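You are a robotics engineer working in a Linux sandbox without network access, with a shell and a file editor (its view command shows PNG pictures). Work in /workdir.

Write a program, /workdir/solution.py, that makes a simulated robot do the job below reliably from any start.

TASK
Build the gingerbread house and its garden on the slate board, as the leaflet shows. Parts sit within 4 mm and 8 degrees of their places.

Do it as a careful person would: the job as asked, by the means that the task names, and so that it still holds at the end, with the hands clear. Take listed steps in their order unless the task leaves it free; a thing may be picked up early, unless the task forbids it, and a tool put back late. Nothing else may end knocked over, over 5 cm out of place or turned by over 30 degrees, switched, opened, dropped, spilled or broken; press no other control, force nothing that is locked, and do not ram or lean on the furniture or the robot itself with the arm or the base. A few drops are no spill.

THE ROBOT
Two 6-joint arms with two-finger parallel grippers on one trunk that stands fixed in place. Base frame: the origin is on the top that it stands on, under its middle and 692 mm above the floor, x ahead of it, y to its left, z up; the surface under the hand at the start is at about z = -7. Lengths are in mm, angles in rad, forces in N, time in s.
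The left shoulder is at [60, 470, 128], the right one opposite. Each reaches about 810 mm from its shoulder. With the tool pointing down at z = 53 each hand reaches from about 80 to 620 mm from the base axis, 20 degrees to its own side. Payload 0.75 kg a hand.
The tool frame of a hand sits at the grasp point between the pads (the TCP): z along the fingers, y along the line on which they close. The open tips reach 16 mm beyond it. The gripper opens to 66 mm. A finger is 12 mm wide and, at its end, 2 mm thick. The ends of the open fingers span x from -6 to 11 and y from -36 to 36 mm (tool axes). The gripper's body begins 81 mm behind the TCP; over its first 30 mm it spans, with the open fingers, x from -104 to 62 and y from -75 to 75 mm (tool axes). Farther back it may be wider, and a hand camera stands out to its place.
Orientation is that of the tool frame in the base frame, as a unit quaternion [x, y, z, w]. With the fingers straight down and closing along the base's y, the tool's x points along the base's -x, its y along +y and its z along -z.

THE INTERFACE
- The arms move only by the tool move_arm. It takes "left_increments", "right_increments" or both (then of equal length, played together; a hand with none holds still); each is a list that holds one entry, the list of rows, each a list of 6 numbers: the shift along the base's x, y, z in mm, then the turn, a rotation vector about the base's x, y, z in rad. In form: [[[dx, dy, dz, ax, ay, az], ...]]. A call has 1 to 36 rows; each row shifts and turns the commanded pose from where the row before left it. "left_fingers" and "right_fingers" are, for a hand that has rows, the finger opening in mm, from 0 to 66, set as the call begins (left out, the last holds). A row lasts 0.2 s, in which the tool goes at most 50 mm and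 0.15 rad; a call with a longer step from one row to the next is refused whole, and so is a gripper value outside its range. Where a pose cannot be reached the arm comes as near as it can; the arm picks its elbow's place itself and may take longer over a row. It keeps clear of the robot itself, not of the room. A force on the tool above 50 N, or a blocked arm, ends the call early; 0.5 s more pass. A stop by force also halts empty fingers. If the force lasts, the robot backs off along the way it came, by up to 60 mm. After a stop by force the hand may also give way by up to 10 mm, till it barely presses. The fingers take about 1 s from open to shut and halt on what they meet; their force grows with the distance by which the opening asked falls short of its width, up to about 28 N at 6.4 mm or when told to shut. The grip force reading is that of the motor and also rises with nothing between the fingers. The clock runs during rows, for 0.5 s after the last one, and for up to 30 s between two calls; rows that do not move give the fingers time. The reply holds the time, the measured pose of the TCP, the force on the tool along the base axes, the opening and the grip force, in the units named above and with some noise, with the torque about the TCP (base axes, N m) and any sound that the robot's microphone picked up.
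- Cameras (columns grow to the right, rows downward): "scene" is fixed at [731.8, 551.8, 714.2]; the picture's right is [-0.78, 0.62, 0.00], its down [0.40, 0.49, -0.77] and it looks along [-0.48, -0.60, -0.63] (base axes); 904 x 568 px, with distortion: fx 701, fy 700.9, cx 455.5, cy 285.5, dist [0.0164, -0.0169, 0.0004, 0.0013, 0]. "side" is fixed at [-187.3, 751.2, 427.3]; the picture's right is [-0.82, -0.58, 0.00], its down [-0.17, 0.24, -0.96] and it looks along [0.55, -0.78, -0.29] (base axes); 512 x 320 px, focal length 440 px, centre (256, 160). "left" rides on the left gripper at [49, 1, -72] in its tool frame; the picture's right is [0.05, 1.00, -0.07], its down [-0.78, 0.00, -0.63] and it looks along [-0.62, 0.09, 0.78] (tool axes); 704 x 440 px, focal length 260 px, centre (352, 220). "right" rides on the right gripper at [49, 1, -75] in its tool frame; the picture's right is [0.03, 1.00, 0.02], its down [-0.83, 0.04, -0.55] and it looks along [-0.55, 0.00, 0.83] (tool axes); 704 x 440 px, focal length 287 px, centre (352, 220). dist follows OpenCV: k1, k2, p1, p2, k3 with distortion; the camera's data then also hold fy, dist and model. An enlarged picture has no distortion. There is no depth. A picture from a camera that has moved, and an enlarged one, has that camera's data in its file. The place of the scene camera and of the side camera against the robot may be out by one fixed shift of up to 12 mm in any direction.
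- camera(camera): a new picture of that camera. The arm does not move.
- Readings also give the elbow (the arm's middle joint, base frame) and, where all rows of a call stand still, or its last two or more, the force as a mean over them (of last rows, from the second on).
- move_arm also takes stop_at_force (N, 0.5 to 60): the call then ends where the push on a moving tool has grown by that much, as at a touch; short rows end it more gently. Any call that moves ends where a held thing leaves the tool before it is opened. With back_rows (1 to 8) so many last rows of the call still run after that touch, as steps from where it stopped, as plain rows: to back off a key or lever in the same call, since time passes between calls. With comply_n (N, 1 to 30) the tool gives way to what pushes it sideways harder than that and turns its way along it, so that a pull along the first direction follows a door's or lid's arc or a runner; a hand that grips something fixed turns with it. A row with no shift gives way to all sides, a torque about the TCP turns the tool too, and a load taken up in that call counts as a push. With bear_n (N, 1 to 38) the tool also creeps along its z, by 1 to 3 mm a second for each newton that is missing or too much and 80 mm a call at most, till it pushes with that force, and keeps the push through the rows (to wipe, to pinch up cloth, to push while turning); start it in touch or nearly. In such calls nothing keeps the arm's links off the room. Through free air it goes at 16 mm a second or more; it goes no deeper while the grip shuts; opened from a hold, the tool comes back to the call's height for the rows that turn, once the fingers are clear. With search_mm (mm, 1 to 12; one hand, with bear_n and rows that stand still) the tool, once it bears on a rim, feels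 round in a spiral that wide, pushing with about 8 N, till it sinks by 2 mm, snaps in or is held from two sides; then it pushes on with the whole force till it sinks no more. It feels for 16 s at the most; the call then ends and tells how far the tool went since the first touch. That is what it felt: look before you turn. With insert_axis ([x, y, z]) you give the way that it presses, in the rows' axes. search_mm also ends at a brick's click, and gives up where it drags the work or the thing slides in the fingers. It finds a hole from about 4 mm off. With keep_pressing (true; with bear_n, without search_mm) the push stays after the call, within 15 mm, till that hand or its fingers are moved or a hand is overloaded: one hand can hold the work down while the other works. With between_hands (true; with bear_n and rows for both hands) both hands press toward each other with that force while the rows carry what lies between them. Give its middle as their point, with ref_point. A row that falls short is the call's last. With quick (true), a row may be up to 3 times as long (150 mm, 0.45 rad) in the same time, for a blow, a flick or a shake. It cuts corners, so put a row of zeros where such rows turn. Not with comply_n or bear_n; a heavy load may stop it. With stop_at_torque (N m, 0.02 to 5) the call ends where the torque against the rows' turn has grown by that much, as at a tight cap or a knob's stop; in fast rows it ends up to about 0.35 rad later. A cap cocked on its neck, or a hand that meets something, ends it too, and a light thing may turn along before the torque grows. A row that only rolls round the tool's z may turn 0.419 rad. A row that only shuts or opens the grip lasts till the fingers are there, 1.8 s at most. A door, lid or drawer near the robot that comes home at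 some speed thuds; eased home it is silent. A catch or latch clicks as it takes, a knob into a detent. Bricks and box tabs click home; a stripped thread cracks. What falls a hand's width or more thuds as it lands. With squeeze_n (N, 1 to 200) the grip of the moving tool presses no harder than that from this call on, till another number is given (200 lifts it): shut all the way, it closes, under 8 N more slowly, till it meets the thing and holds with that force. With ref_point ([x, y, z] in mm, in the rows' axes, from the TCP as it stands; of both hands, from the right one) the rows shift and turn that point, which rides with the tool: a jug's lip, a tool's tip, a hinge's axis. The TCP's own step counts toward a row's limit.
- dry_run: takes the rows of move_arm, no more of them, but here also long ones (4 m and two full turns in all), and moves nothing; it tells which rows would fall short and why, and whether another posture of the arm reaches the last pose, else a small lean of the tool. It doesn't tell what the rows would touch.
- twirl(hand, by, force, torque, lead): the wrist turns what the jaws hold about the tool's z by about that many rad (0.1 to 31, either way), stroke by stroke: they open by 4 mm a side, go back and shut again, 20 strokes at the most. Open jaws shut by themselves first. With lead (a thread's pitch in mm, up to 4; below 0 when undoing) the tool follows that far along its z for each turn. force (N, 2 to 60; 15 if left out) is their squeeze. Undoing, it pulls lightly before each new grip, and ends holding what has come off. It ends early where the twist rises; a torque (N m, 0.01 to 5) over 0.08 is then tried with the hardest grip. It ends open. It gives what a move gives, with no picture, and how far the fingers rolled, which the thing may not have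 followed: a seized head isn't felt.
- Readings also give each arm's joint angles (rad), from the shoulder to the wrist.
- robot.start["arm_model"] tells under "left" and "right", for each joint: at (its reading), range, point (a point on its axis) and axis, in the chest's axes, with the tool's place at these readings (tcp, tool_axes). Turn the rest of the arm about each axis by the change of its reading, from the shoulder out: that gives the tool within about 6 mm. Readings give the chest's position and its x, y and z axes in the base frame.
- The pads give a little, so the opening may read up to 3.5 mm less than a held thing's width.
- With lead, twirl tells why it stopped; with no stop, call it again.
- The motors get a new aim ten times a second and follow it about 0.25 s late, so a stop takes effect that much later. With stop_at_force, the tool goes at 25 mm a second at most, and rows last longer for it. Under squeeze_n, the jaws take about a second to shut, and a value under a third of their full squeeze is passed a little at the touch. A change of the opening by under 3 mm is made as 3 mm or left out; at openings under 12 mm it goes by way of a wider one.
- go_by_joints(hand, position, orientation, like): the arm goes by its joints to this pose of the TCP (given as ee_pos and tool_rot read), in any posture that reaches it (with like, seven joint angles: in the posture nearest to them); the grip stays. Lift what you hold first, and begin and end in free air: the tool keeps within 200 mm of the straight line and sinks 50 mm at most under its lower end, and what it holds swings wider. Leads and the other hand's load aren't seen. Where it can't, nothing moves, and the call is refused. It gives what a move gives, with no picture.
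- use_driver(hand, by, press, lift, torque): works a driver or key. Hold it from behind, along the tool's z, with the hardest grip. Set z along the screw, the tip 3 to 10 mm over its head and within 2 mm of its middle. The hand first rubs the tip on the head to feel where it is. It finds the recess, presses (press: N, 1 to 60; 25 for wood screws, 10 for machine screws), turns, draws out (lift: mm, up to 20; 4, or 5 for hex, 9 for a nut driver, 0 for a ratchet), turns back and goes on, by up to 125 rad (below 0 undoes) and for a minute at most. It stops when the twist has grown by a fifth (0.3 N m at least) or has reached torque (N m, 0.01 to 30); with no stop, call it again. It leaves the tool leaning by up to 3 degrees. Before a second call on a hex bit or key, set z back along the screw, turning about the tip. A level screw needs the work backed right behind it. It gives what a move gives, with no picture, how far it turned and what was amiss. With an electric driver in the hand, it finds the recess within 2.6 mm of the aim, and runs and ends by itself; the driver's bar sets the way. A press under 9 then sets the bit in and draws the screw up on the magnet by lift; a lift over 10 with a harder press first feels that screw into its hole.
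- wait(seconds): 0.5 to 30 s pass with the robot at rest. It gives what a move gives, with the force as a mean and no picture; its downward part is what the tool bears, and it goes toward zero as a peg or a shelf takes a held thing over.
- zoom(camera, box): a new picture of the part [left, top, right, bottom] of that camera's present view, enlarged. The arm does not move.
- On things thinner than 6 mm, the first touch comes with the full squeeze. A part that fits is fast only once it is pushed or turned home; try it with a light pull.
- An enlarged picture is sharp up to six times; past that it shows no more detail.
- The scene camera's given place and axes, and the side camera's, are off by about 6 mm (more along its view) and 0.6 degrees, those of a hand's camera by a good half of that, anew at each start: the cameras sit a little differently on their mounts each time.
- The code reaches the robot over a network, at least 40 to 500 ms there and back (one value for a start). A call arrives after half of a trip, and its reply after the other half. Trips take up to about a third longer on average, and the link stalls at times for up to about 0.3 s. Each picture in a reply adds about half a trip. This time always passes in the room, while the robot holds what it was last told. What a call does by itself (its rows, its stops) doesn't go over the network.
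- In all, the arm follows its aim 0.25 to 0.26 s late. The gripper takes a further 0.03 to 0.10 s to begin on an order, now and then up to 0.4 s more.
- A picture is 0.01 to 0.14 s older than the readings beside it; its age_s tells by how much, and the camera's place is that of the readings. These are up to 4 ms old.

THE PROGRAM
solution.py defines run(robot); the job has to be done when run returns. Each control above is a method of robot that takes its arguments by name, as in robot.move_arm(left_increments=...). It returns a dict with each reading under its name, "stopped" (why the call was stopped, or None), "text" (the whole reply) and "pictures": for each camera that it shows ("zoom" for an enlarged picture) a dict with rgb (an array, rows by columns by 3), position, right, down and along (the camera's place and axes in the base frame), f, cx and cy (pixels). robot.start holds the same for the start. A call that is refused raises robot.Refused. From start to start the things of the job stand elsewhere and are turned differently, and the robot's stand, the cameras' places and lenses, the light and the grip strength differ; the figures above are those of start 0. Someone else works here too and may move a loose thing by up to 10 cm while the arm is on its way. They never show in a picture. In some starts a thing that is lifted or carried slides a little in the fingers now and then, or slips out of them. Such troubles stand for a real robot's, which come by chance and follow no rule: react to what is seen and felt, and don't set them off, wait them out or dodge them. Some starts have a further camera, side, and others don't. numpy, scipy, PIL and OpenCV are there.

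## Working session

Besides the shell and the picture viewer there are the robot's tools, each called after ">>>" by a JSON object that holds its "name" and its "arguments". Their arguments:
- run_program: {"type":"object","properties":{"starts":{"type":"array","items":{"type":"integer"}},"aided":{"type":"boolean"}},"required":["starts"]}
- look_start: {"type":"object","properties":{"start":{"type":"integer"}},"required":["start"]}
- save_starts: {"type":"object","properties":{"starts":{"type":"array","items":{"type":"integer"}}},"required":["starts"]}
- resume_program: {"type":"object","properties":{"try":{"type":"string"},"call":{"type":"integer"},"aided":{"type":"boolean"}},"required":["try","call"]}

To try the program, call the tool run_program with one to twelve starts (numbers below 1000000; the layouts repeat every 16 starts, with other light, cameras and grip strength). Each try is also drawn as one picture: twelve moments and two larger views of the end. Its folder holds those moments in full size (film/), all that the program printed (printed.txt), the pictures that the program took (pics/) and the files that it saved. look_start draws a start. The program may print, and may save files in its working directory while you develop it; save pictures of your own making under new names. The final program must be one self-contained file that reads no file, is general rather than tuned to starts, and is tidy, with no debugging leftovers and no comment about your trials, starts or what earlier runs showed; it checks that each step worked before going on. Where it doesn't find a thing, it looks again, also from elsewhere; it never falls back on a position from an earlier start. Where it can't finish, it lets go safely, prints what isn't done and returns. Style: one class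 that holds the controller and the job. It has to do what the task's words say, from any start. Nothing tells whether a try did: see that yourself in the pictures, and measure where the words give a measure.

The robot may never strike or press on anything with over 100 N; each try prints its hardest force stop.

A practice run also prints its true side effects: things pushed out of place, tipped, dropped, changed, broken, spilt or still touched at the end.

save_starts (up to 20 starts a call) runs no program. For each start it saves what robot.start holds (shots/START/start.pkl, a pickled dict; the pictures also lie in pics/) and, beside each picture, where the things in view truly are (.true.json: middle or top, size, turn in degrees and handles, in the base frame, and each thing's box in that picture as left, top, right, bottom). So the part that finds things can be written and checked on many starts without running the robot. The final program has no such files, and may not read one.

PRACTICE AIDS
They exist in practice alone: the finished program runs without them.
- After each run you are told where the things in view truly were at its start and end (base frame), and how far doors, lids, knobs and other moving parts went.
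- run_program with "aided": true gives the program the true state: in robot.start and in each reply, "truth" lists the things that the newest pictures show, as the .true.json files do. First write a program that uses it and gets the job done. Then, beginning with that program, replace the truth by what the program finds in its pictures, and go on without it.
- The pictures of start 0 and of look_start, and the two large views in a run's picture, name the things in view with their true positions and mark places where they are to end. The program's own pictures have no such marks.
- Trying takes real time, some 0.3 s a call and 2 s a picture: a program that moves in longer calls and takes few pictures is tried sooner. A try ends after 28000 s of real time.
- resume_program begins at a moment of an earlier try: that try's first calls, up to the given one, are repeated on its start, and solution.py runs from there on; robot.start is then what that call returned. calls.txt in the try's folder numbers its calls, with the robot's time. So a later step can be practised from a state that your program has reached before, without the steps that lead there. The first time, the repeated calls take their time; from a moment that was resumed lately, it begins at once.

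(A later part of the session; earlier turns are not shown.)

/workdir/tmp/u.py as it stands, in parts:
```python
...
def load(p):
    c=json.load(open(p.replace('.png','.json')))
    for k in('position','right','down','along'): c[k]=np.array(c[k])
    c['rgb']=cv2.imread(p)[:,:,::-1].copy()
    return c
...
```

View /workdir/tmp/a.png

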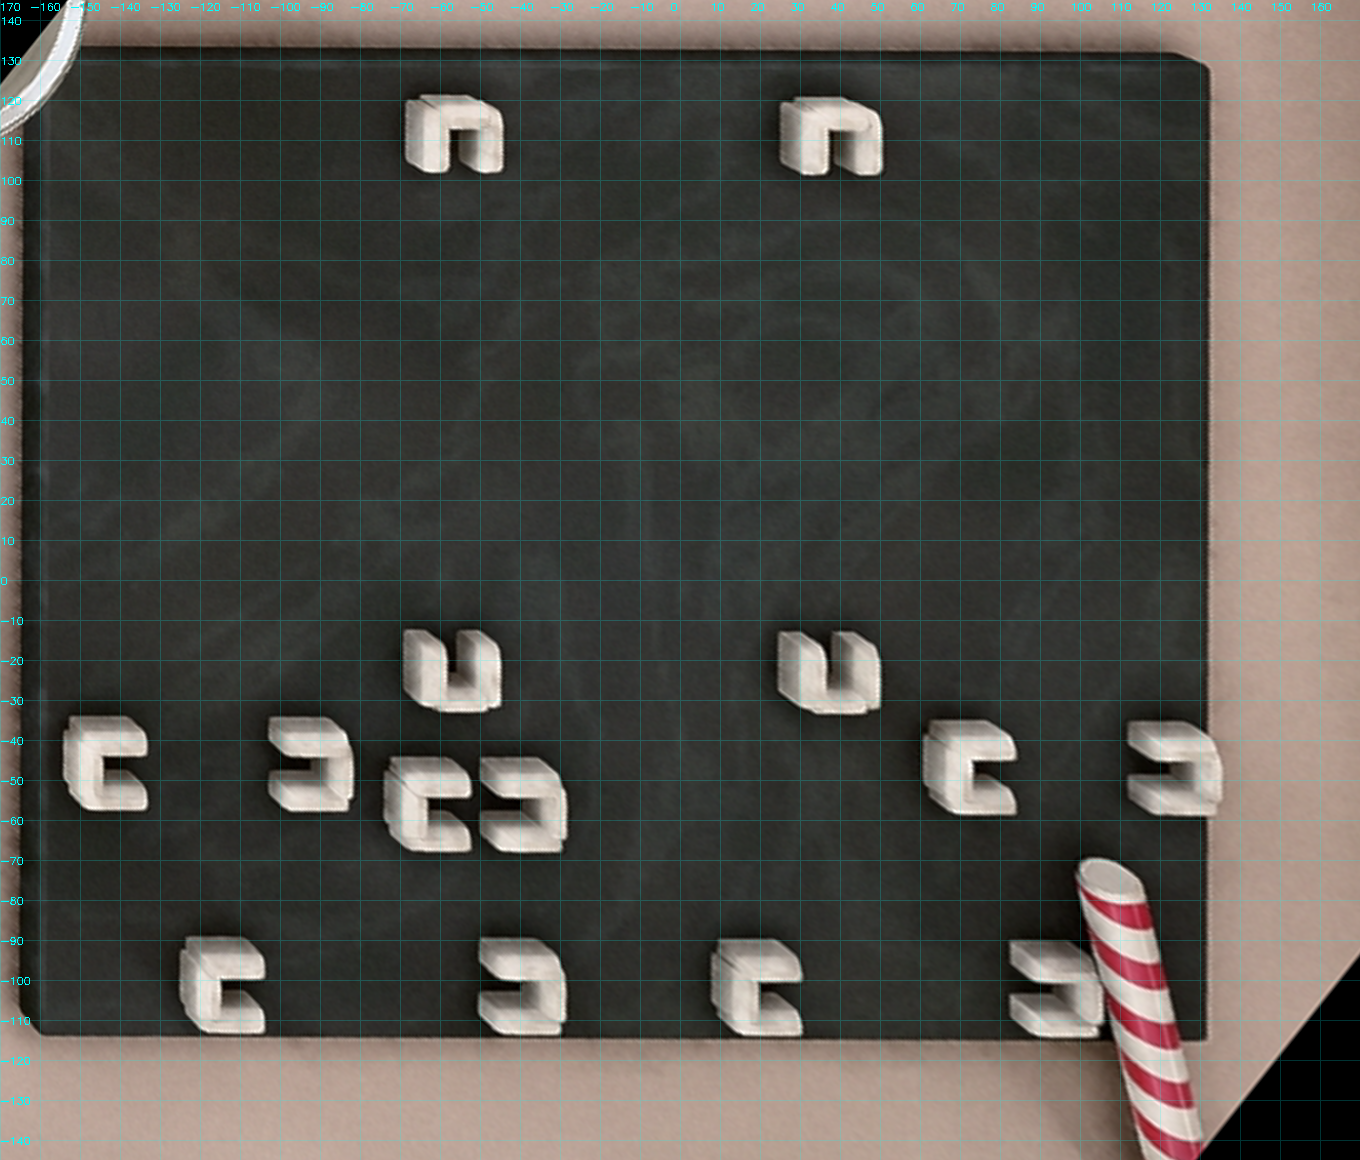

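```bash
cd /workdir; mkdir -p dev; cat > dev/kin.py <<'E'
import numpy as np, cv2
from scipy.spatial.transform import Rotation as Ro
SH={'left':np.array([60,470,128.1]),'right':np.array([60,-470,128.1])}
SG={'left':np.array([-1,1,1,-1,1,-1.]),'right':np.ones(6)}
def Rx(a): c,s=np.cos(a),np.sin(a); return np.array([[1,0,0],[0,c,-s],[0,s,c]])
def Ry(a): c,s=np.cos(a),np.sin(a); return np.array([[c,0,s],[0,1,0],[-s,0,c]])
def Rz(a): c,s=np.cos(a),np.sin(a); return np.array([[c,-s,0],[s,c,0],[0,0,1]])
def T(R=np.eye(3),p=(0,0,0)):
    M=np.eye(4); M[:3,:3]=R; M[:3,3]=p; return M
def inv(M): return T(M[:3,:3].T,-M[:3,:3].T@M[:3,3])
def rv(R): return Ro.from_matrix(R).as_rotvec()
def ex(w): return cv2.Rodrigues(np.array(w,float))[0]
def joints(r,h): return np.delete(np.array(r[h+'_joint angles']),2)*SG[h]
def pose(r,h): return T(Ro.from_quat(r[h+'_tool_rot']).as_matrix(),r[h+'_ee_pos'])
def chain(h,q):
    p=SH[h]; P=[p,p]; R=Rz(q[0]); A=[R[:,2],R[:,1],R[:,1]]
    R=R@Ry(q[1]); p=p+R@[60,0,300]; P.append(p)
    R=R@Ry(q[2]); p=p+R@[0,0,300]; P+= [p,p,p]; A.append(R[:,2])
    R=R@Rz(q[3]); A.append(R[:,1]); R=R@Ry(q[4]); A.append(R[:,2]); R=R@Rz(q[5])
    return T(R,p+R@[0,0,199.8]),np.array(P),np.array(A)
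def fk(h,q): return chain(h,q)[0]
def jac(h,q):
    M,P,A=chain(h,q); return np.r_[np.cross(A,M[:3,3]-P).T,A.T]
L1=np.hypot(60,300); A0=np.arctan2(60,300)
LO=np.array([-3.054,-1.815,0.035,-3.054,-1.8326,-3.054]); HI=np.array([3.054,1.2217,3.107,3.054,2.199,3.054])
def ik(h,M):
    w=M[:3,3]-199.8*M[:3,2]-SH[h]; q0=np.arctan2(w[1],w[0]); r=np.hypot(w[0],w[1]); d=np.hypot(r,w[2])
    c=(d*d-L1*L1-9e4)/(600*L1)
    if abs(c)>1: return None
    e=np.arccos(c); q1=np.arctan2(r,w[2])-np.arctan2(300*np.sin(e),L1+300*c)-A0; q2=e+A0
    W=(Rz(q0)@Ry(q1+q2)).T@M[:3,:3]
    return np.array([q0,q1,q2,np.arctan2(W[1,2],W[0,2]),np.arccos(np.clip(W[2,2],-1,1)),np.arctan2(W[2,1],-W[2,0])])
def down(yaw,tilt=0,roll=0): return Rz(np.radians(yaw))@Ry(np.pi+np.radians(tilt))@Rx(np.radians(roll))
E
cat > dev/probe.py <<'E'
import time,pickle,numpy as np,cv2
from kin import *
class P:
    def __init__(s,robot):
        s.robot=robot; s.r=robot.start; s.log=[]; s.t0=time.time(); s.n=0
        s.cmd={h:pose(s.r,h) for h in SH}; s.truth=robot.start.get('truth'); s.rec('start',s.r)
    def rec(s,kind,r,**k):
        s.log.append(dict(kind=kind,real=time.time()-s.t0,r={a:b for a,b in r.items() if a not in('pictures','truth')},cmd={h:c.copy() for h,c in s.cmd.items()},**k))
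    def path(s,h,Ms,tag=None,**k):
        rows=[]
        for M in Ms:
            c=s.cmd[h]; rows.append([float(x) for x in np.r_[M[:3,3]-c[:3,3],rv(M[:3,:3]@c[:3,:3].T)]]); s.cmd[h]=M
        if 'f' in k: k[h+'_fingers']=k.pop('f')
        for i in range(0,len(rows),36):
            s.r=s.robot.move_arm(**{h+'_increments':[rows[i:i+36]]},**k); s.rec('move',s.r,hand=h,tag=tag)
            if s.r['stopped']: print('STOP',s.r['text']); s.cmd[h]=pose(s.r,h); break
        return s.r
    def go(s,h,M,hold=1,v=30,**k):
        c=s.cmd[h]; d=M[:3,3]-c[:3,3]; w=rv(M[:3,:3]@c[:3,:3].T)
        n=int(max(1,np.ceil(np.linalg.norm(d)/v),np.ceil(np.linalg.norm(w)/0.14)))
        return s.path(h,[T(ex(w*i/n)@c[:3,:3],c[:3,3]+d*i/n) for i in range(1,n+1)]+[M]*hold,**k)
    def goj(s,h,M,hold=1,**k):
        a=ik(h,s.cmd[h]); b=ik(h,M); assert (b>LO).all() and (b<HI).all(),b
        n=1
        while True:
            Ms=[fk(h,a+(b-a)*i/n) for i in range(n+1)]
            if all(np.linalg.norm(A[:3,3]-B[:3,3])<40 and np.linalg.norm(rv(A[:3,:3].T@B[:3,:3]))<0.145 for A,B in zip(Ms,Ms[1:])): break
            n+=1
        return s.path(h,Ms[1:]+[M]*hold,**k)
    def pic(s,c,box=None,tag=None):
        r=s.robot.camera(camera=c) if box is None else s.robot.zoom(camera=c,box=[int(b) for b in box])
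        p=dict(r['pictures']['zoom' if box is not None else c]); s.n+=1
        rgb=p.pop('rgb'); s.rec('pic',s.r,cam=c,n=s.n,box=box,truth=r.get('truth'),pic=p,tag=tag); p=dict(p,rgb=rgb)
        if r.get('truth'): s.truth=r['truth']
        return p
    def zoom_at(s,c,cam,X,rad,tag=None):
        d=np.array(X)-cam['position']; z=d@cam['along']; u=cam['f']*(d@cam['right'])/z+cam['cx']; v=cam['f']*(d@cam['down'])/z+cam['cy']; k=cam['f']*rad/z
        H,W=cam['rgb'].shape[:2]
        return s.pic(c,[max(0,u-k),max(0,v-k),min(W,u+k),min(H,v+k)],tag)
    def save(s): pickle.dump(s.log,open('log.pkl','wb'))
def loadlog(run):
    import glob
    L=pickle.load(open(run+'/log.pkl','rb')); F=[f for f in sorted(glob.glob(run+'/pics/*.png'),key=lambda f:int(f.split('/')[-1].split('_')[0])) if '/000_' not in f]
    for e in L:
        if e['kind']=='pic': e['file']=F[e['n']-1]
    return L
E
cat > solution.py <<'E'
import sys; sys.path.insert(0,'/workdir/dev')
from probe import *
def run(robot):
    p=P(robot)
    try: job(p)
    finally: p.save()
def job(p):
    B=np.array([t for t in p.truth if t['name']=='slate board'][0]['centre'])
    rng=np.random.default_rng(0)
    p.go('right',T(down(0),[280,-330,280])); p.go('left',T(down(0),[280,330,280]))
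    sc=p.pic('scene'); p.zoom_at('scene',sc,B,150)
    for h,s in(('left',1),('right',-1)):
        d=B-SH[h]; hd=np.degrees(np.arctan2(d[1],d[0])); u=d[:2]/np.hypot(*d[:2])
        n=0
        while n<16:
            yaw=hd+rng.uniform(-130,130); R=down(yaw,rng.uniform(-15,40),rng.uniform(-25,25))
            al=R@[-0.45,0,0.89]; cam=B-al*rng.uniform(230,330); M=T(R,cam-R@[49,0,-72]); q=ik(h,M)
            if q is None or (q<LO+0.2).any() or (q>HI-0.1).any() or q[2]<0.6 or M[2,3]<150 or M[0,3]>400 or M[0,3]<170 or q[4]<0.5: continue
            p.goj(h,M); p.pic(h,tag='cal'); n+=1
        M=T(down(hd,10),np.r_[B[:2]-u*50,110]); p.goj(h,M); q=ik(h,M); p.pic(h,tag='step')
        st=np.array([1.5,4,3,3,3,3])*1e-3
        for sg in [1]*8+[-1]*14+[1]*14:
            q=q+sg*st; p.path(h,[fk(h,q)],tag='step'); p.pic(h,tag='step')
        for k in range(8):
            sg=1 if k<4 else -1
            p.path(h,[fk(h,q-sg*st*a) for a in (6,12,12,8,4,2,1,0)],tag='rep'); p.pic(h,tag='rep')
        p.goj(h,T(down(0),[280,330*s,280]))
E
```

```text
(no output)
```

>>> {"name": "run_program", "arguments": {"starts": [6,11], "aided": true}}

```text
start 6: the program ran to its end; ended at 256 s after 250 calls; force stops 0; side effects: none; picture: runs/005_start6/film.png
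truly, at the start (base frame, mm): slate board middle [233.0, 16.0, -1.0], turned -87.0 degrees; gingerbread side wall middle [230.0, 277.0, 41.0], turned -82.0 degrees; gingerbread side wall middle [270.0, 283.0, 41.0], turned 98.0 degrees; gingerbread gable middle [310.0, 288.0, 67.0], turned 98.0 degrees; gingerbread gable middle [150.0, 266.0, 67.0], turned -82.0 degrees; gingerbread lower tree half middle [309.0, -231.0, 43.0], turned 99.0 degrees; gingerbread lower tree half middle [346.0, -225.0, 43.0], turned 99.0 degrees; gingerbread upper tree half middle [383.0, -218.0, 43.0], turned 99.0 degrees; gingerbread upper tree half middle [420.0, -212.0, 43.0], turned 99.0 degrees; gingerbread fence middle [198.0, -249.0, 22.0], turned 99.0 degrees; gingerbread fence middle [235.0, -243.0, 22.0], turned 99.0 degrees; gingerbread toadstool middle [272.0, -237.0, 25.0], turned 99.0 degrees; gingerbread roof panel middle [351.0, 294.0, 45.0], turned 98.0 degrees; gingerbread roof panel middle [190.0, 272.0, 45.0], turned 98.0 degrees; candy stick middle [306.0, -312.0, -4.0], turned -180.0 degrees; pepper mill middle [493.0, 177.0, 74.0], turned -29.0 degrees
truly, at the end (base frame, mm): slate board middle [233.0, 16.0, -1.0], turned -87.0 degrees; gingerbread side wall middle [230.0, 277.0, 41.0], turned -82.0 degrees; gingerbread side wall middle [270.0, 283.0, 41.0], turned 98.0 degrees; gingerbread gable middle [310.0, 288.0, 67.0], turned 98.0 degrees; gingerbread gable middle [150.0, 266.0, 67.0], turned -82.0 degrees; gingerbread lower tree half middle [309.0, -231.0, 43.0], turned 99.0 degrees; gingerbread lower tree half middle [346.0, -225.0, 43.0], turned 99.0 degrees; gingerbread upper tree half middle [383.0, -218.0, 43.0], turned 99.0 degrees; gingerbread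 upper tree half middle [420.0, -212.0, 43.0], turned 99.0 degrees; gingerbread fence middle [198.0, -249.0, 22.0], turned 99.0 degrees; gingerbread fence middle [235.0, -243.0, 22.0], turned 99.0 degrees; gingerbread toadstool middle [272.0, -237.0, 25.0], turned 99.0 degrees; gingerbread roof panel middle [351.0, 294.0, 45.0], turned 98.0 degrees; gingerbread roof panel middle [190.0, 272.0, 45.0], turned 98.0 degrees; candy stick middle [306.0, -312.0, -4.0], turned -180.0 degrees; wide biscuit rack middle [250.0, 280.0, 3.0], turned -82.0 degrees

start 11: the program ran to its end; ended at 226 s after 250 calls; force stops 0; side effects: none; picture: runs/005_start11/film.png
truly, at the start (base frame, mm): slate board middle [279.0, -49.0, 9.0], turned -100.0 degrees; gingerbread side wall middle [185.0, 270.0, 53.0], turned 85.0 degrees; gingerbread side wall middle [227.0, 266.0, 53.0], turned 85.0 degrees; gingerbread gable middle [353.0, 255.0, 80.0], turned 85.0 degrees; gingerbread gable middle [395.0, 251.0, 80.0], turned 85.0 degrees; gingerbread lower tree half middle [386.0, -337.0, 55.0], turned 77.0 degrees; gingerbread lower tree half middle [349.0, -328.0, 55.0], turned 76.0 degrees; gingerbread upper tree half middle [424.0, -347.0, 55.0], turned 76.0 degrees; gingerbread upper tree half middle [311.0, -318.0, 55.0], turned 76.0 degrees; gingerbread fence middle [197.0, -289.0, 33.0], turned 76.0 degrees; gingerbread fence middle [235.0, -299.0, 33.0], turned 76.0 degrees; gingerbread toadstool middle [273.0, -309.0, 36.0], turned 76.0 degrees; gingerbread roof panel middle [269.0, 262.0, 57.0], turned 85.0 degrees; gingerbread roof panel middle [311.0, 259.0, 57.0], turned 85.0 degrees; candy stick middle [395.0, -460.0, 6.0], turned -63.0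 degrees; narrow biscuit rack middle [311.0, -318.0, 14.0], turned -104.0 degrees
truly, at the end (base frame, mm): slate board middle [279.0, -49.0, 9.0], turned -100.0 degrees; gingerbread side wall middle [185.0, 270.0, 53.0], turned 85.0 degrees; gingerbread side wall middle [227.0, 266.0, 53.0], turned 85.0 degrees; gingerbread gable middle [353.0, 255.0, 80.0], turned 85.0 degrees; gingerbread gable middle [395.0, 251.0, 80.0], turned 85.0 degrees; gingerbread lower tree half middle [386.0, -337.0, 55.0], turned 77.0 degrees; gingerbread lower tree half middle [349.0, -328.0, 55.0], turned 76.0 degrees; gingerbread upper tree half middle [424.0, -347.0, 55.0], turned 76.0 degrees; gingerbread upper tree half middle [311.0, -318.0, 55.0], turned 76.0 degrees; gingerbread fence middle [197.0, -289.0, 33.0], turned 76.0 degrees; gingerbread fence middle [235.0, -299.0, 33.0], turned 76.0 degrees; gingerbread toadstool middle [273.0, -309.0, 36.0], turned 76.0 degrees; gingerbread roof panel middle [269.0, 262.0, 57.0], turned 85.0 degrees; gingerbread roof panel middle [311.0, 259.0, 57.0], turned 85.0 degrees; candy stick middle [395.0, -460.0, 6.0], turned -63.0 degrees; narrow biscuit rack middle [311.0, -318.0, 14.0], turned -104.0 degrees
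```

```bash
cd /workdir; ls -la --time-style=full-iso runs/005_start6 runs/005_start11 | grep -E "log|solution"; python3 - <<'E'
import sys; sys.path[:0]=['dev','tmp']
from probe import *
np.set_printoptions(precision=1,suppress=True,linewidth=200)
for run,h in (('runs/005_start6','right'),):
    L=loadlog(run); print(L[-1]['real'])
    for e in L:
        if e['kind']=='move' and e['hand']==h:
            r=e['r']; q=joints(r,h); qc=ik(h,e['cmd'][h]); tau=jac(h,q).T@np.r_[np.array(r[h+'_ft_force'])/1000,r[h+'_wrist_torque']]
            print(e['tag'],r['t'],q*1000 if e['tag'] else np.round(q,2),(q-qc)*1000,tau, (fk(h,q)-pose(r,h))[:3,3] if not e['tag'] else '')
E
```

```text
-rw-r--r-- 1 agent agent  699407 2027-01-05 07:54:15.150090027 +0000 log.pkl
-rw-r--r-- 1 agent agent    1380 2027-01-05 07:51:18.842365427 +0000 solution.py
-rw-r--r-- 1 agent agent  699661 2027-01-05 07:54:31.234090705 +0000 log.pkl
-rw-r--r-- 1 agent agent    1380 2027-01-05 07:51:17.852619579 +0000 solution.py
192.59827589988708
None 2.6 [ 0.6 -0.3  1.7  0.   1.7  0.6] [ -1.7  22.4 -31.1   3.   11.1   4.3] [ 0.3 -0.  -3.2  0.2 -2.3  0. ] [ 0.3 -0.2  0. ]
None 130.9 [ 0.9  0.5  0.9  0.1  1.8 -1.2] [ -8.8  23.7 -41.9  16.8  51.6   3.8] [ 0.4  2.   5.1 -0.3  3.7  0. ] [ 0.7  0.  -0.3]
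None 136.4 [1.2 0.1 1.8 0.3 0.8 1.9] [  6.3  25.  -17.3 -38.1   9.7  28.4] [-0.8  0.5 -3.  -0.  -1.9 -0.1] [0.6 0.8 0.1]
None 143.1 [ 1.1  0.1  1.6 -0.1  1.1 -1.8] [ -2.9  12.9 -34.6  14.6  62.2 -10.8] [-0.   1.2  4.3  0.2  2.3  0. ] [ 0.1  0.2 -0.4]
None 144.8 [ 1.3  0.6  0.9 -0.3  1.6 -1.6] [ -3.   32.7 -67.9  11.8  63.1 -21.7] [-1.8  1.8  4.7  0.1  3.5 -0. ] [-0.2  0.7 -0.5]
None 147.4 [ 1.2  0.3  1.4 -0.1  1.4 -0.8] [ -7.4  41.7 -37.8  20.4  41.3 -27.5] [ 0.5 -0.4 -4.4 -0.2 -2.9 -0. ] [0.  0.3 0.1]
None 149.5 [ 1.3  0.4  1.  -0.3  1.7 -1.4] [-12.5  21.6 -49.3  21.2  52.5 -18.7] [-1.2  1.6  4.8  0.4  3.5  0. ] [0.5 0.3 0.3]
None 156.1 [1.  0.3 1.4 0.5 1.2 1.6] [  7.4  24.6  -8.1 -26.9   3.4  16.4] [-1.4 -0.1 -4.1  0.3 -2.9 -0. ] [ 0.1  0.1 -0.6]
None 163.6 [ 1.4  0.4  1.3 -0.4  1.3 -2. ] [ -4.   20.4 -42.8  13.8  58.  -18.6] [-1.2  1.1  3.7  0.4  2.7  0.1] [ 0.6  0.6 -0.1]
None 166.1 [ 0.9  0.5  1.   0.2  1.6 -2. ] [ -0.7  20.4 -40.4  -4.6  56.4   3.8] [ 0.7  2.2  5.1 -0.4  3.5 -0. ] [ 0.1  0.2 -0.4]
None 168.0 [ 1.1  0.   1.7 -0.1  1.1 -1.7] [ -8.4  44.1 -47.1  23.1  61.2 -25.7] [-0.3 -0.3 -4.  -0.2 -2.4  0. ] [-0.1  0.2  0. ]
None 171.9 [1.2 0.5 1.  0.1 1.8 0.1] [-7.  -8.   5.2 13.5  1.6 -6.2] [ 0.2  1.4  4.6 -0.2  3.2 -0. ] [-0.3  0.2 -0.1]
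None 175.0 [ 1.2  0.5  1.1 -0.2  1.5 -1.1] [ -7.9   8.5 -35.7  18.7  44.5  -4.9] [-0.2 -2.3 -2.3 -0.2 -0.7  0. ] [ 0.   0.5 -0.1]
None 177.9 [ 0.8  0.1  1.7  0.4  1.3 -0.6] [-14.2  31.4 -22.4  18.6  31.7 -20.4] [-0.6 -0.2 -3.7  0.4 -2.2 -0.1] [ 0.3  0.5 -0. ]
None 179.8 [ 0.9  0.3  1.4  0.3  1.5 -0.9] [-12.7   2.4  -8.5  19.1  27.9   0.1] [ 0.6  1.2  4.6 -0.4  2.8  0. ] [0.3 0.1 0.2]
None 182.7 [ 1.3  0.7  0.8 -0.3  1.8 -1.4] [-10.9  24.4 -43.1  20.5  51.  -13.9] [-1.8  2.4  5.3  0.   4.2  0. ] [ 0.   0.5 -0.7]
None 188.6 [1.3 0.7 0.6 0.1 1.8 2. ] [  4.4   3.4  -9.7 -23.    9.1  -2.9] [ 0.   3.1  5.7 -0.2  4.8 -0. ] [-0.2  0.4 -0.4]
None 192.6 [ 1.2  0.6  1.2  0.   1.6 -0. ] [-3.8 22.   4.7 19.   5.2 -3. ] [-0.5 -0.1 -3.7 -0.1 -3.   0. ] [-0.1  0.1 -0.4]
step 193.7 [1225.  557. 1204.   21. 1587.   -3.] [-5.3 18.   1.7 18.   2.2 -6. ] [ 0.1  0.1 -2.5 -0.  -2.3  0. ] 
step 194.8 [1225.  557. 1206.   21. 1590.   -3.] [-6.8 14.   0.7 15.   2.2 -9. ] [-0.6 -0.9 -4.3 -0.2 -3.  -0. ] 
step 195.9 [1225.  557. 1206.   24. 1597.   -3.] [ -8.3  10.   -2.3  15.    6.2 -12. ] [-0.1  0.4  0.3 -0.1 -0.2  0. ] 
step 197.0 [1227.  557. 1208.   24. 1600.    5.] [-7.8  6.  -3.3 12.   6.2 -7. ] [-0.2 -0.  -0.8 -0.1 -0.9 -0. ] 
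step 198.1 [1227.  557. 1208.   30. 1606.    5.] [ -9.3   2.   -6.3  15.    9.2 -10. ] [-0.1 -1.  -1.6 -0.  -1.   0. ] 
step 199.2 [1227.  557. 1211.   35. 1606.    5.] [-10.8  -2.   -6.3  17.    6.2 -13. ] [-0.1 -1.7 -2.4 -0.1 -1.1  0. ] 
step 200.2 [1232.  557. 1215.   33. 1607.   10.] [ -7.3  -6.   -5.3  12.    4.2 -11. ] [-0.3 -2.  -1.9 -0.1 -0.4 -0. ] 
step 201.5 [1232.  557. 1223.   40. 1607.   14.] [ -8.8 -10.   -0.3  16.    1.2 -10. ] [-0.2 -1.  -0.6 -0.1 -0.1  0. ] 
step 202.6 [1232.  557. 1223.   40. 1609.   14.] [-7.3 -6.   2.7 19.   6.2 -7. ] [ 0.1 -0.6 -0.3  0.1  0.2  0. ] 
step 203.7 [1232.  557. 1223.   37. 1609.   14.] [-5.8 -2.   5.7 19.   9.2 -4. ] [0.  0.6 2.  0.  1.5 0. ] 
step 204.7 [1230.  557. 1223.   31. 1607.    7.] [-6.3  2.   8.7 16.  10.2 -8. ] [0.6 1.8 3.2 0.3 1.8 0. ] 
step 205.8 [1230.  557. 1222.   28. 1604.    5.] [-4.8  6.  10.7 16.  10.2 -7. ] [0.3 1.9 3.1 0.1 1.6 0. ] 
step 206.9 [1230.  557. 1218.   24. 1604.    5.] [-3.3 10.   9.7 15.  13.2 -4. ] [0.9 2.4 3.4 0.4 1.5 0.1] 
step 208.0 [1229.  557. 1215.   23. 1599.    3.] [-2.8 14.   9.7 17.  11.2 -3. ] [ 0.1  1.9  2.5  0.1  1.2 -0. ] 
step 209.1 [1222.  559. 1208.   21. 1599.   -3.] [-8.3 20.   5.7 18.  14.2 -6. ] [0.3 2.2 2.7 0.1 1.2 0. ] 
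step 210.2 [1220.  559. 1204.   17. 1595.   -7.] [-8.8 24.   4.7 17.  13.2 -7. ] [-0.1  1.9  1.4 -0.   0.3  0. ] 
step 211.3 [1220.  559. 1203.   14. 1590.   -9.] [-7.3 28.   6.7 17.  11.2 -6. ] [ 0.3  2.2  1.8  0.2  0.4 -0. ] 
step 212.4 [1218.  559. 1194.   12. 1590.  -14.] [-7.8 32.   0.7 18.  14.2 -8. ] [-0.2  2.4  1.5 -0.   0.   0. ] 
step 213.5 [1216.  555. 1194.    9. 1587.  -17.] [-8.3 32.   3.7 18.  14.2 -8. ] [-0.1  2.6  1.7 -0.1 -0.   0. ] 
step 214.6 [1216.  552. 1189.    5. 1585.  -17.] [-6.8 33.   1.7 17.  15.2 -5. ] [-0.2  2.4  1.8 -0.   0.3  0. ] 
step 215.7 [1215.  548. 1185.    5. 1583.  -19.] [-6.3 33.   0.7 20.  16.2 -4. ] [-0.2  2.9  2.  -0.1  0.2  0.1] 
step 216.7 [1215.  545. 1180.    0. 1583.  -24.] [-4.8 34.  -1.3 18.  19.2 -6. ] [ 0.2  2.8  1.6  0.2 -0.   0. ] 
step 217.9 [1215.  545. 1180.    2. 1581.  -24.] [-6.3 30.  -4.3 17.  14.2 -9. ] [-0.5  1.4 -1.4 -0.3 -1.8  0. ] 
step 219.0 [1215.  543. 1185.    5. 1578.  -24.] [ -7.8  24.   -2.3  17.    8.2 -12. ] [-0.2 -0.8 -4.9 -0.2 -3.5 -0. ] 
step 220.1 [1215.  543. 1189.   10. 1578.  -19.] [ -9.3  20.   -1.3  19.    5.2 -10. ] [ 0.5 -0.4 -3.1  0.2 -2.5 -0. ] 
step 221.2 [1216.  543. 1190.   12. 1581.  -19.] [ -9.8  16.   -3.3  18.    5.2 -13. ] [-0.1 -0.9 -3.9 -0.1 -2.9  0. ] 
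step 222.3 [1222.  543. 1192.   12. 1585.  -14.] [ -5.3  12.   -4.3  15.    6.2 -11. ] [-0.6 -0.4 -1.3 -0.2 -1.1 -0. ] 
step 223.5 [1222.  543. 1196.   19. 1585.   -9.] [-6.8  8.  -3.3 19.   3.2 -9. ] [ 0.  -0.4 -2.6 -0.  -2.1 -0. ] 
step 224.6 [1223.  541. 1210.   17. 1585.   -7.] [ -7.3   2.    7.7  14.    0.2 -10. ] [-0.1 -1.3 -3.5  0.  -2.1 -0. ] 
step 225.7 [1223.  541. 1215.   23. 1585.   -7.] [ -8.8  -2.    9.7  17.   -2.8 -13. ] [-0.1 -1.1 -2.7 -0.  -1.6  0. ] 
step 226.8 [1225.  541. 1215.   21. 1593.    2.] [-8.3 -6.   6.7 12.   2.2 -7. ] [-0.6  0.2  1.3 -0.3  0.8 -0. ] 
step 227.9 [1225.  541. 1215.   26. 1593.    2.] [ -9.8 -10.    3.7  14.   -0.8 -10. ] [-0.5 -0.7 -0.5 -0.3 -0.3 -0. ] 
step 229.0 [1229.  541. 1215.   26. 1599.    5.] [ -7.3 -14.    0.7  11.    2.2 -10. ] [-0.2 -1.5 -1.  -0.1 -0.  -0. ] 
step 230.1 [1229.  545. 1215.   33. 1604.    5.] [ -8.8 -14.   -2.3  15.    4.2 -13. ] [-0.2 -1.6 -1.5 -0.1 -0.5  0. ] 
step 231.2 [1230.  546. 1222.   33. 1604.   14.] [ -9.3 -17.    1.7  12.    1.2  -7. ] [ 0.2 -1.7 -1.6 -0.  -0.6 -0.1] 
step 232.3 [1230.  548. 1230.   40. 1604.   16.] [-10.8 -19.    6.7  16.   -1.8  -8. ] [-0.4 -1.9 -1.7 -0.2 -0.4 -0. ] 
rep 234.9 [1230.  555. 1223.   38. 1607.   12.] [-10.8 -12.   -0.3  14.    1.2 -12. ] [-0.3 -1.3 -0.5 -0.1  0.1 -0. ] 
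rep 237.4 [1230.  555. 1222.   42. 1606.   14.] [-10.8 -12.   -1.3  18.    0.2 -10. ] [-0.2 -1.9 -1.6 -0.2 -0.3 -0.1] 
rep 240.0 [1230.  553. 1225.   38. 1602.   10.] [-10.8 -14.    1.7  14.   -3.8 -14. ] [-0.2 -2.1 -1.5 -0.1 -0.3  0. ] 
rep 242.5 [1232.  559. 1222.   42. 1607.   16.] [-8.8 -8.  -1.3 18.   1.2 -8. ] [-0.1 -0.8  0.   0.   0.2  0. ] 
rep 245.0 [1237.  597. 1230.   40. 1618.   19.] [-3.8 30.   6.7 16.  12.2 -5. ] [ 0.2  2.1  0.6  0.1 -0.5  0. ] 
rep 247.4 [1236.  599. 1230.   40. 1616.   17.] [-4.8 32.   6.7 16.  10.2 -7. ] [ 0.1  3.   2.1  0.1  0.1 -0. ] 
rep 250.1 [1236.  597. 1234.   44. 1614.   16.] [-4.8 30.  10.7 20.   8.2 -8. ] [ 0.2  2.3  1.4  0.1 -0.1 -0. ] 
rep 252.6 [1236.  592. 1237.   40. 1613.   17.] [-4.8 25.  13.7 16.   7.2 -7. ] [-0.1  2.4  1.6 -0.  -0.  -0. ] 
None 255.9 [ 0.6 -0.3  1.7  0.   1.7  0.6] [ -4.7   8.4 -26.1   9.   11.1 -14.7] [ 0.4 -0.2 -3.4  0.3 -2.2 -0. ] [0.6 0.2 0.2]
```

```bash
cd /workdir; python3 - <<'E'
import sys; sys.path[:0]=['dev','tmp']
from probe import *
np.set_printoptions(precision=1,suppress=True,linewidth=200)
keys=set()
for run in ('runs/005_start6','runs/005_start11'):
  L=loadlog(run)
  for h in SH:
    for e in L:
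        if e['kind']=='move' and e['hand']==h:
            r=e['r']; q=joints(r,h); qc=ik(h,e['cmd'][h]); M=pose(r,h); C=e['cmd'][h]
            keys|=set(l.split(':')[0] for l in r['text'].split('\n'))
            if not e['tag']: print(h,r['t'],C[:3,3].round(),(q-qc)*1000,(M-C)[:3,3],rv(M[:3,:3]@C[:3,:3].T)*1000)
print(keys)
E
```

```text
left 4.7 [280. 330. 280.] [ -4.3  15.4 -22.1  -2.    9.1  -0.3] [ 2.1 -2.7  2.7] [ 0.  2. -2.]
left 7.7 [270.  43. 210.] [-1.6 -9.5  6.5 15.4 -5.1 -9.2] [0.3 2.1 1.3] [  9.8 -16.    8.7]
left 10.3 [232. 136. 208.] [  4.1  24.4  -6.  -13.4   7.6  -6.1] [ 0.3 -2.3 -6. ] [12.7 27.6  7.4]
left 12.2 [235.  45. 179.] [-2.2 -8.9  7.5 -1.2 -5.2 -6.3] [-1.4  0.7  2.4] [-4.  -3.8  5.5]
left 17.1 [229.  11. 173.] [  7.7  16.7 -34.5 -19.5  40.7  15.8] [-0.   2.1  1.1] [21.9 25.5 11.8]
left 21.2 [204.  72. 164.] [ 1.8 26.9 -8.2 -7.8  7.2  4.6] [-0.1 -1.5 -8.7] [21.3 16.7 -2.5]
left 25.8 [215. -23. 161.] [  6.5  27.6 -56.6 -10.5  46.   22. ] [-0.1  0.8  1.1] [17.2 19.5 12. ]
left 29.3 [175. 113. 166.] [  6.9  18.8 -10.2 -20.1  10.   28.6] [-0.1 -0.3 -5. ] [22.4 18.  -8.1]
left 31.5 [191.  55. 229.] [  9.4   6.3 -21.9 -23.2  23.6  10.8] [-1.2  1.6  2. ] [ 6.7 25.6  8.5]
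left 33.8 [288. 135. 195.] [  3.4  34.2 -26.1 -14.5  31.1  -1.2] [ 0.1 -2.2 -5.5] [19.8 36.5  0.9]
left 37.7 [189.  23. 216.] [-1.5 -5.2  2.1  9.3  1.8 -3.7] [0.6 1.6 1.8] [ 1.7 -9.8  4.2]
left 40.5 [259. 131. 203.] [  3.9  34.3 -19.6 -10.9  20.6  -1.3] [ 0.7 -2.4 -7. ] [19.3 31.   1.5]
left 43.4 [250.  53. 232.] [ 10.5  18.  -36.7 -19.1  34.9   8.4] [0.6 1.1 2.1] [ 8.1 25.4  9.8]
left 45.6 [311.  20. 182.] [  2.3  51.9 -92.9  -4.2  72.    0.7] [ 0.5 -0.6  0.5] [25.6 19.2  3.8]
left 51.7 [202.  75. 166.] [ -8.5  16.6  -5.4  21.3   1.9 -22.1] [-0.6 -0.4 -6.6] [26.4 -0.   3.3]
left 58.1 [244.  55. 209.] [  6.9  12.9 -29.  -15.9  44.2  15. ] [-0.3  2.2  1.4] [26.8 20.2  8.6]
left 61.4 [242.  80. 231.] [  6.5   4.9 -14.8 -13.4  15.5   9.8] [-0.1  0.6  2.1] [-0.5 17.6 -1.3]
left 63.3 [215.  63. 110.] [  9.7 -14.5   7.5 -12.   -0.1  16. ] [0.7 2.3 4.9] [-13.8  10.2  -2. ]
left 126.8 [280. 330. 280.] [ -0.3  20.4 -19.1  -3.    0.1   7.7] [ 4.5 -3.3  0. ] [-2.  2. -8.]
right 2.6 [ 280. -330.  280.] [ -1.7  22.4 -31.1   3.   11.1   4.3] [4.6 3.5 3.3] [ 2.  2. -6.]
right 130.9 [318. -67. 201.] [ -8.8  23.7 -41.9  16.8  51.6   3.8] [-0.6 -2.   2. ] [-16.6  31.3  -3.2]
right 136.4 [193. -28. 172.] [  6.3  25.  -17.3 -38.1   9.7  28.4] [ 2.4  1.1 -7.5] [-32.1 -11.4  -5.8]
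right 143.1 [268. -64. 200.] [ -2.9  12.9 -34.6  14.6  62.2 -10.8] [-1.9 -2.8  2.6] [-32.   25.7  -2.7]
right 144.8 [241.  15. 159.] [ -3.   32.7 -67.9  11.8  63.1 -21.7] [-0.5  0.2  3.2] [-27.5  19.9  -3.9]
right 147.4 [234. -59. 173.] [ -7.4  41.7 -37.8  20.4  41.3 -27.5] [ 0.2  1.7 -8.1] [-40.2  32.3   8.7]
right 149.5 [241. -21. 230.] [-12.5  21.6 -49.3  21.2  52.5 -18.7] [ 0.8 -2.3  2.5] [-21.5  30.3 -10. ]
right 156.1 [239. -12. 172.] [  7.4  24.6  -8.1 -26.9   3.4  16.4] [  1.    0.3 -11.2] [-34.1  -6.4   0.3]
right 163.6 [218.  13. 184.] [ -4.   20.4 -42.8  13.8  58.  -18.6] [ 0.  -2.7  1.3] [-35.6  14.3 -13.5]
right 166.1 [347. -45. 179.] [ -0.7  20.4 -40.4  -4.6  56.4   3.8] [-1.  -3.1  1.7] [-29.3  20.1   8.1]
right 168.0 [266. -91. 212.] [ -8.4  44.1 -47.1  23.1  61.2 -25.7] [ 1.4  2.  -6.5] [-47.6  38.    7. ]
right 171.9 [221. -37. 193.] [-7.  -8.   5.2 13.5  1.6 -6.2] [ 0.3 -2.   2.6] [ 8.8 10.4 -2.6]
right 175.0 [252. -17. 150.] [ -7.9   8.5 -35.7  18.7  44.5  -4.9] [-0.2 -1.9  6. ] [ -8.6  23.7 -12.3]
right 177.9 [ 252. -135.  173.] [-14.2  31.4 -22.4  18.6  31.7 -20.4] [ 2.1  0.1 -3.9] [-9.1 35.1 10.6]
right 179.8 [291. -89. 160.] [-12.7   2.4  -8.5  19.1  27.9   0.1] [-0.6 -3.3  2.6] [-3.6 30.5 -6.9]
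right 182.7 [250.  11. 167.] [-10.9  24.4 -43.1  20.5  51.  -13.9] [ 0.4 -3.5 -0. ] [-25.9  30.7 -11.1]
right 188.6 [187.  56. 175.] [  4.4   3.4  -9.7 -23.    9.1  -2.9] [ 2.1 -1.3  1.1] [ -8.5 -22.7   1.1]
right 192.6 [216. -31. 110.] [-3.8 22.   4.7 19.   5.2 -3. ] [ -2.7  -2.  -10.8] [-20.3  29.3  -2.8]
right 255.9 [ 280. -330.  280.] [ -4.7   8.4 -26.1   9.   11.1 -14.7] [1.6 1.8 5.3] [10. -2. 10.]
left 4.7 [280. 330. 280.] [  2.7  16.4 -33.1  -7.   16.1   1.7] [ 3.3 -2.5  5.3] [-6.  2.  2.]
left 7.1 [274.  71. 218.] [  9.6 -16.7   9.6  -6.1   9.5  -7.7] [-0.3  5.6  5. ] [-1.3  8.3 14.9]
left 8.5 [248.   6. 174.] [  8.7 -18.2  14.4 -17.1  -4.    1.2] [-0.4  3.   5.2] [-14.4  12.4   6. ]
left 10.7 [218.  46. 176.] [ 13.8  24.7 -21.4 -32.3  27.   29.4] [ 0.1  0.9 -6. ] [28.7 34.2  0.4]
left 12.5 [330.  72. 205.] [  5.9  13.  -35.4 -17.2  44.   -3.8] [-1.6  1.4  5.6] [ 6.  26.6  0.3]
left 14.2 [301.  67. 213.] [ 11.2  11.7 -21.2 -17.3  25.5   0.4] [1.4 1.5 1.7] [ 0.4 22.9  3.7]
left 18.0 [271. -62. 154.] [   3.8   63.7 -135.    -5.   106.7   37.2] [-1.1  2.6  2.8] [36.5 21.7 15.4]
left 23.4 [170.  11. 159.] [-2.6 15.8 -2.4  7.8  7.8 -5. ] [-0.1  0.9 -6.4] [19.5 -4.4  0.3]
left 25.4 [246.   9. 176.] [ -9.1 -25.1  17.6  19.9 -11.8 -19.8] [-2.6  3.5  4.8] [  0.2 -19.7  10.1]
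left 31.5 [289. -10. 219.] [  2.8  27.  -66.  -14.9  75.9  10.5] [-0.9  2.3  4.3] [28.9 26.4 14.2]
left 35.5 [292.  82. 160.] [  7.7  25.2 -12.5 -18.5  26.9   8. ] [-0.6  0.9 -6.4] [13.  38.  -5.3]
left 37.9 [330.  11. 152.] [  9.6  19.3 -45.2 -24.4  50.6 -14.5] [-0.8  3.1  4.2] [11.5 32.9 13. ]
left 41.2 [279.  10. 182.] [  2.   40.4 -46.  -20.1  69.5  15.8] [ 0.5  1.3 -9. ] [58.6 31.5 15.5]
left 47.6 [199. -13. 210.] [ -7.3   7.2  -0.6  23.5   9.4 -13.3] [ 0.2  1.6 -4.5] [ 22.  -13.5   4.2]
left 49.9 [228.   6. 183.] [ -0.6 -20.2  18.3  -3.9  -8.   -6.3] [-2.1  2.9  4.7] [-11.9  -0.6   7.9]
left 55.0 [256. -32. 182.] [  3.7  17.9 -49.3 -22.1  64.9  27. ] [-1.   3.5  3.6] [31.9 23.2 13.9]
left 62.0 [288. -37. 194.] [ -9.8  -3.6 -12.7  27.6  14.2 -17.6] [-1.5  1.7  3.3] [ 18.4 -17.6   3.2]
left 66.1 [260.  -3. 110.] [  9.5 -17.9  20.5 -21.    0.3  -2. ] [-1.1  3.5  4.4] [-8.  19.9 11.3]
left 116.9 [280. 330. 280.] [  9.7  11.4 -33.1 -12.   23.1  14.7] [ 1.5 -0.4  6.3] [-8.  8. -6.]
right 2.0 [ 280. -330.  280.] [ -2.7  20.4 -21.1   7.    2.1  -4.7] [4.5 3.1 0.6] [4. 6. 2.]
right 121.7 [ 384. -125.  189.] [ -5.4  19.7 -37.8  -0.8  54.5   8.6] [-0.4 -3.   1.5] [-25.8  28.5  -0.1]
right 123.3 [ 298. -116.  160.] [-12.3  43.8 -35.1  25.4  44.6 -29.6] [ 1.5  0.3 -9.1] [-36.7  44.5   6.3]
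right 127.1 [242. -62. 159.] [ -4.7  -8.1   9.1   1.5  -7.5 -11.2] [ 1.3 -1.9  1.3] [ 8.4 -2.7  6.2]
right 131.4 [ 297. -160.  222.] [ -4.2  40.1 -38.   17.3  47.6 -18.3] [ 0.5  2.3 -5.6] [-35.9  36.8   7.1]
right 134.8 [260. -99. 203.] [ -9.   -3.2   1.5   6.    2.  -11. ] [ 1.5 -1.9  1.7] [6.7 4.8 1.6]
right 137.6 [293. -85. 160.] [ -9.4   8.1 -33.6  17.7  36.6 -13.1] [ 0.4 -0.2  5.9] [-1.7 22.2 -5.4]
right 139.7 [226. -70. 150.] [ -8.6  -8.5  -4.3  17.8   1.1 -22.1] [ 0.4 -0.5  4.2] [11.3 19.3  6.7]
right 141.9 [358. -96. 198.] [ -5.1  31.7 -58.9  16.8  46.6   9.4] [ 0.  -0.1  1.8] [-5.1 20.8 -6.3]
right 145.1 [204. -23. 152.] [ -1.9  33.1  -1.    1.6  -2.7 -14. ] [  0.7   0.6 -15.5] [-29.9  12.8  11.6]
right 147.7 [ 277. -201.  183.] [ -6.9  22.8 -10.8   9.7  15.9  -8.1] [ 1.1  0.4 -4.3] [-6.8 24.8  2.3]
right 152.0 [311. -34. 214.] [  3.5   2.6 -14.6 -21.2  10.1  10.8] [ 1.1 -1.5  0.6] [-19.3 -14.6  -3.5]
right 156.6 [ 322. -161.  170.] [ -6.3  41.2 -25.4  15.   26.7   1.3] [ 1.3  2.1 -8.4] [-15.5  43.9  -0.9]
right 159.2 [295. -56. 177.] [ -8.7  22.3 -41.1  18.5  45.  -11.6] [ 0.2 -0.7  1.7] [-17.1  27.5 -12.6]
right 164.9 [239.  -4. 185.] [  6.8   6.1 -12.  -19.6  13.8   3.3] [ 0.4 -1.2  0.6] [-15.7 -16.7   2.2]
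right 170.7 [266. -25. 197.] [-10.4  28.4 -54.7  13.7  44.7 -22.1] [ 0.8 -0.4  0.5] [-16.2  27.1 -10.4]
right 172.1 [ 255. -102.  220.] [ -2.8  46.7 -41.5  21.3  37.3 -25.6] [-0.2  4.3 -8.2] [-44.7  29.9   0.8]
right 175.3 [256. -93. 110.] [ -4.1  -8.3   7.4  12.    0.8 -10. ] [-1.3 -1.7  1.6] [6.6 9.9 3.1]
right 225.7 [ 280. -330.  280.] [  2.3  22.4 -22.1   7.    2.1  -6.7] [3.9 4.6 0.7] [4. 6. 8.]
{'left_ee_pos', 'right_ee_pos', 'left_wrist_torque', 'left_joint angles', 'chest axes', 'right_elbow', 't', 'left_tool_rot', 'left_grip_force', "right joints allow a turn about the tool's z of", 'right_joint angles', 'right_grip_force', 'left_finger_gap', 'chest position', "left joints allow a turn about the tool's z of", 'right_wrist_torque', 'right_ft_force', 'left_elbow', 'right_tool_rot', 'left_ft_force', 'right_finger_gap'}
```

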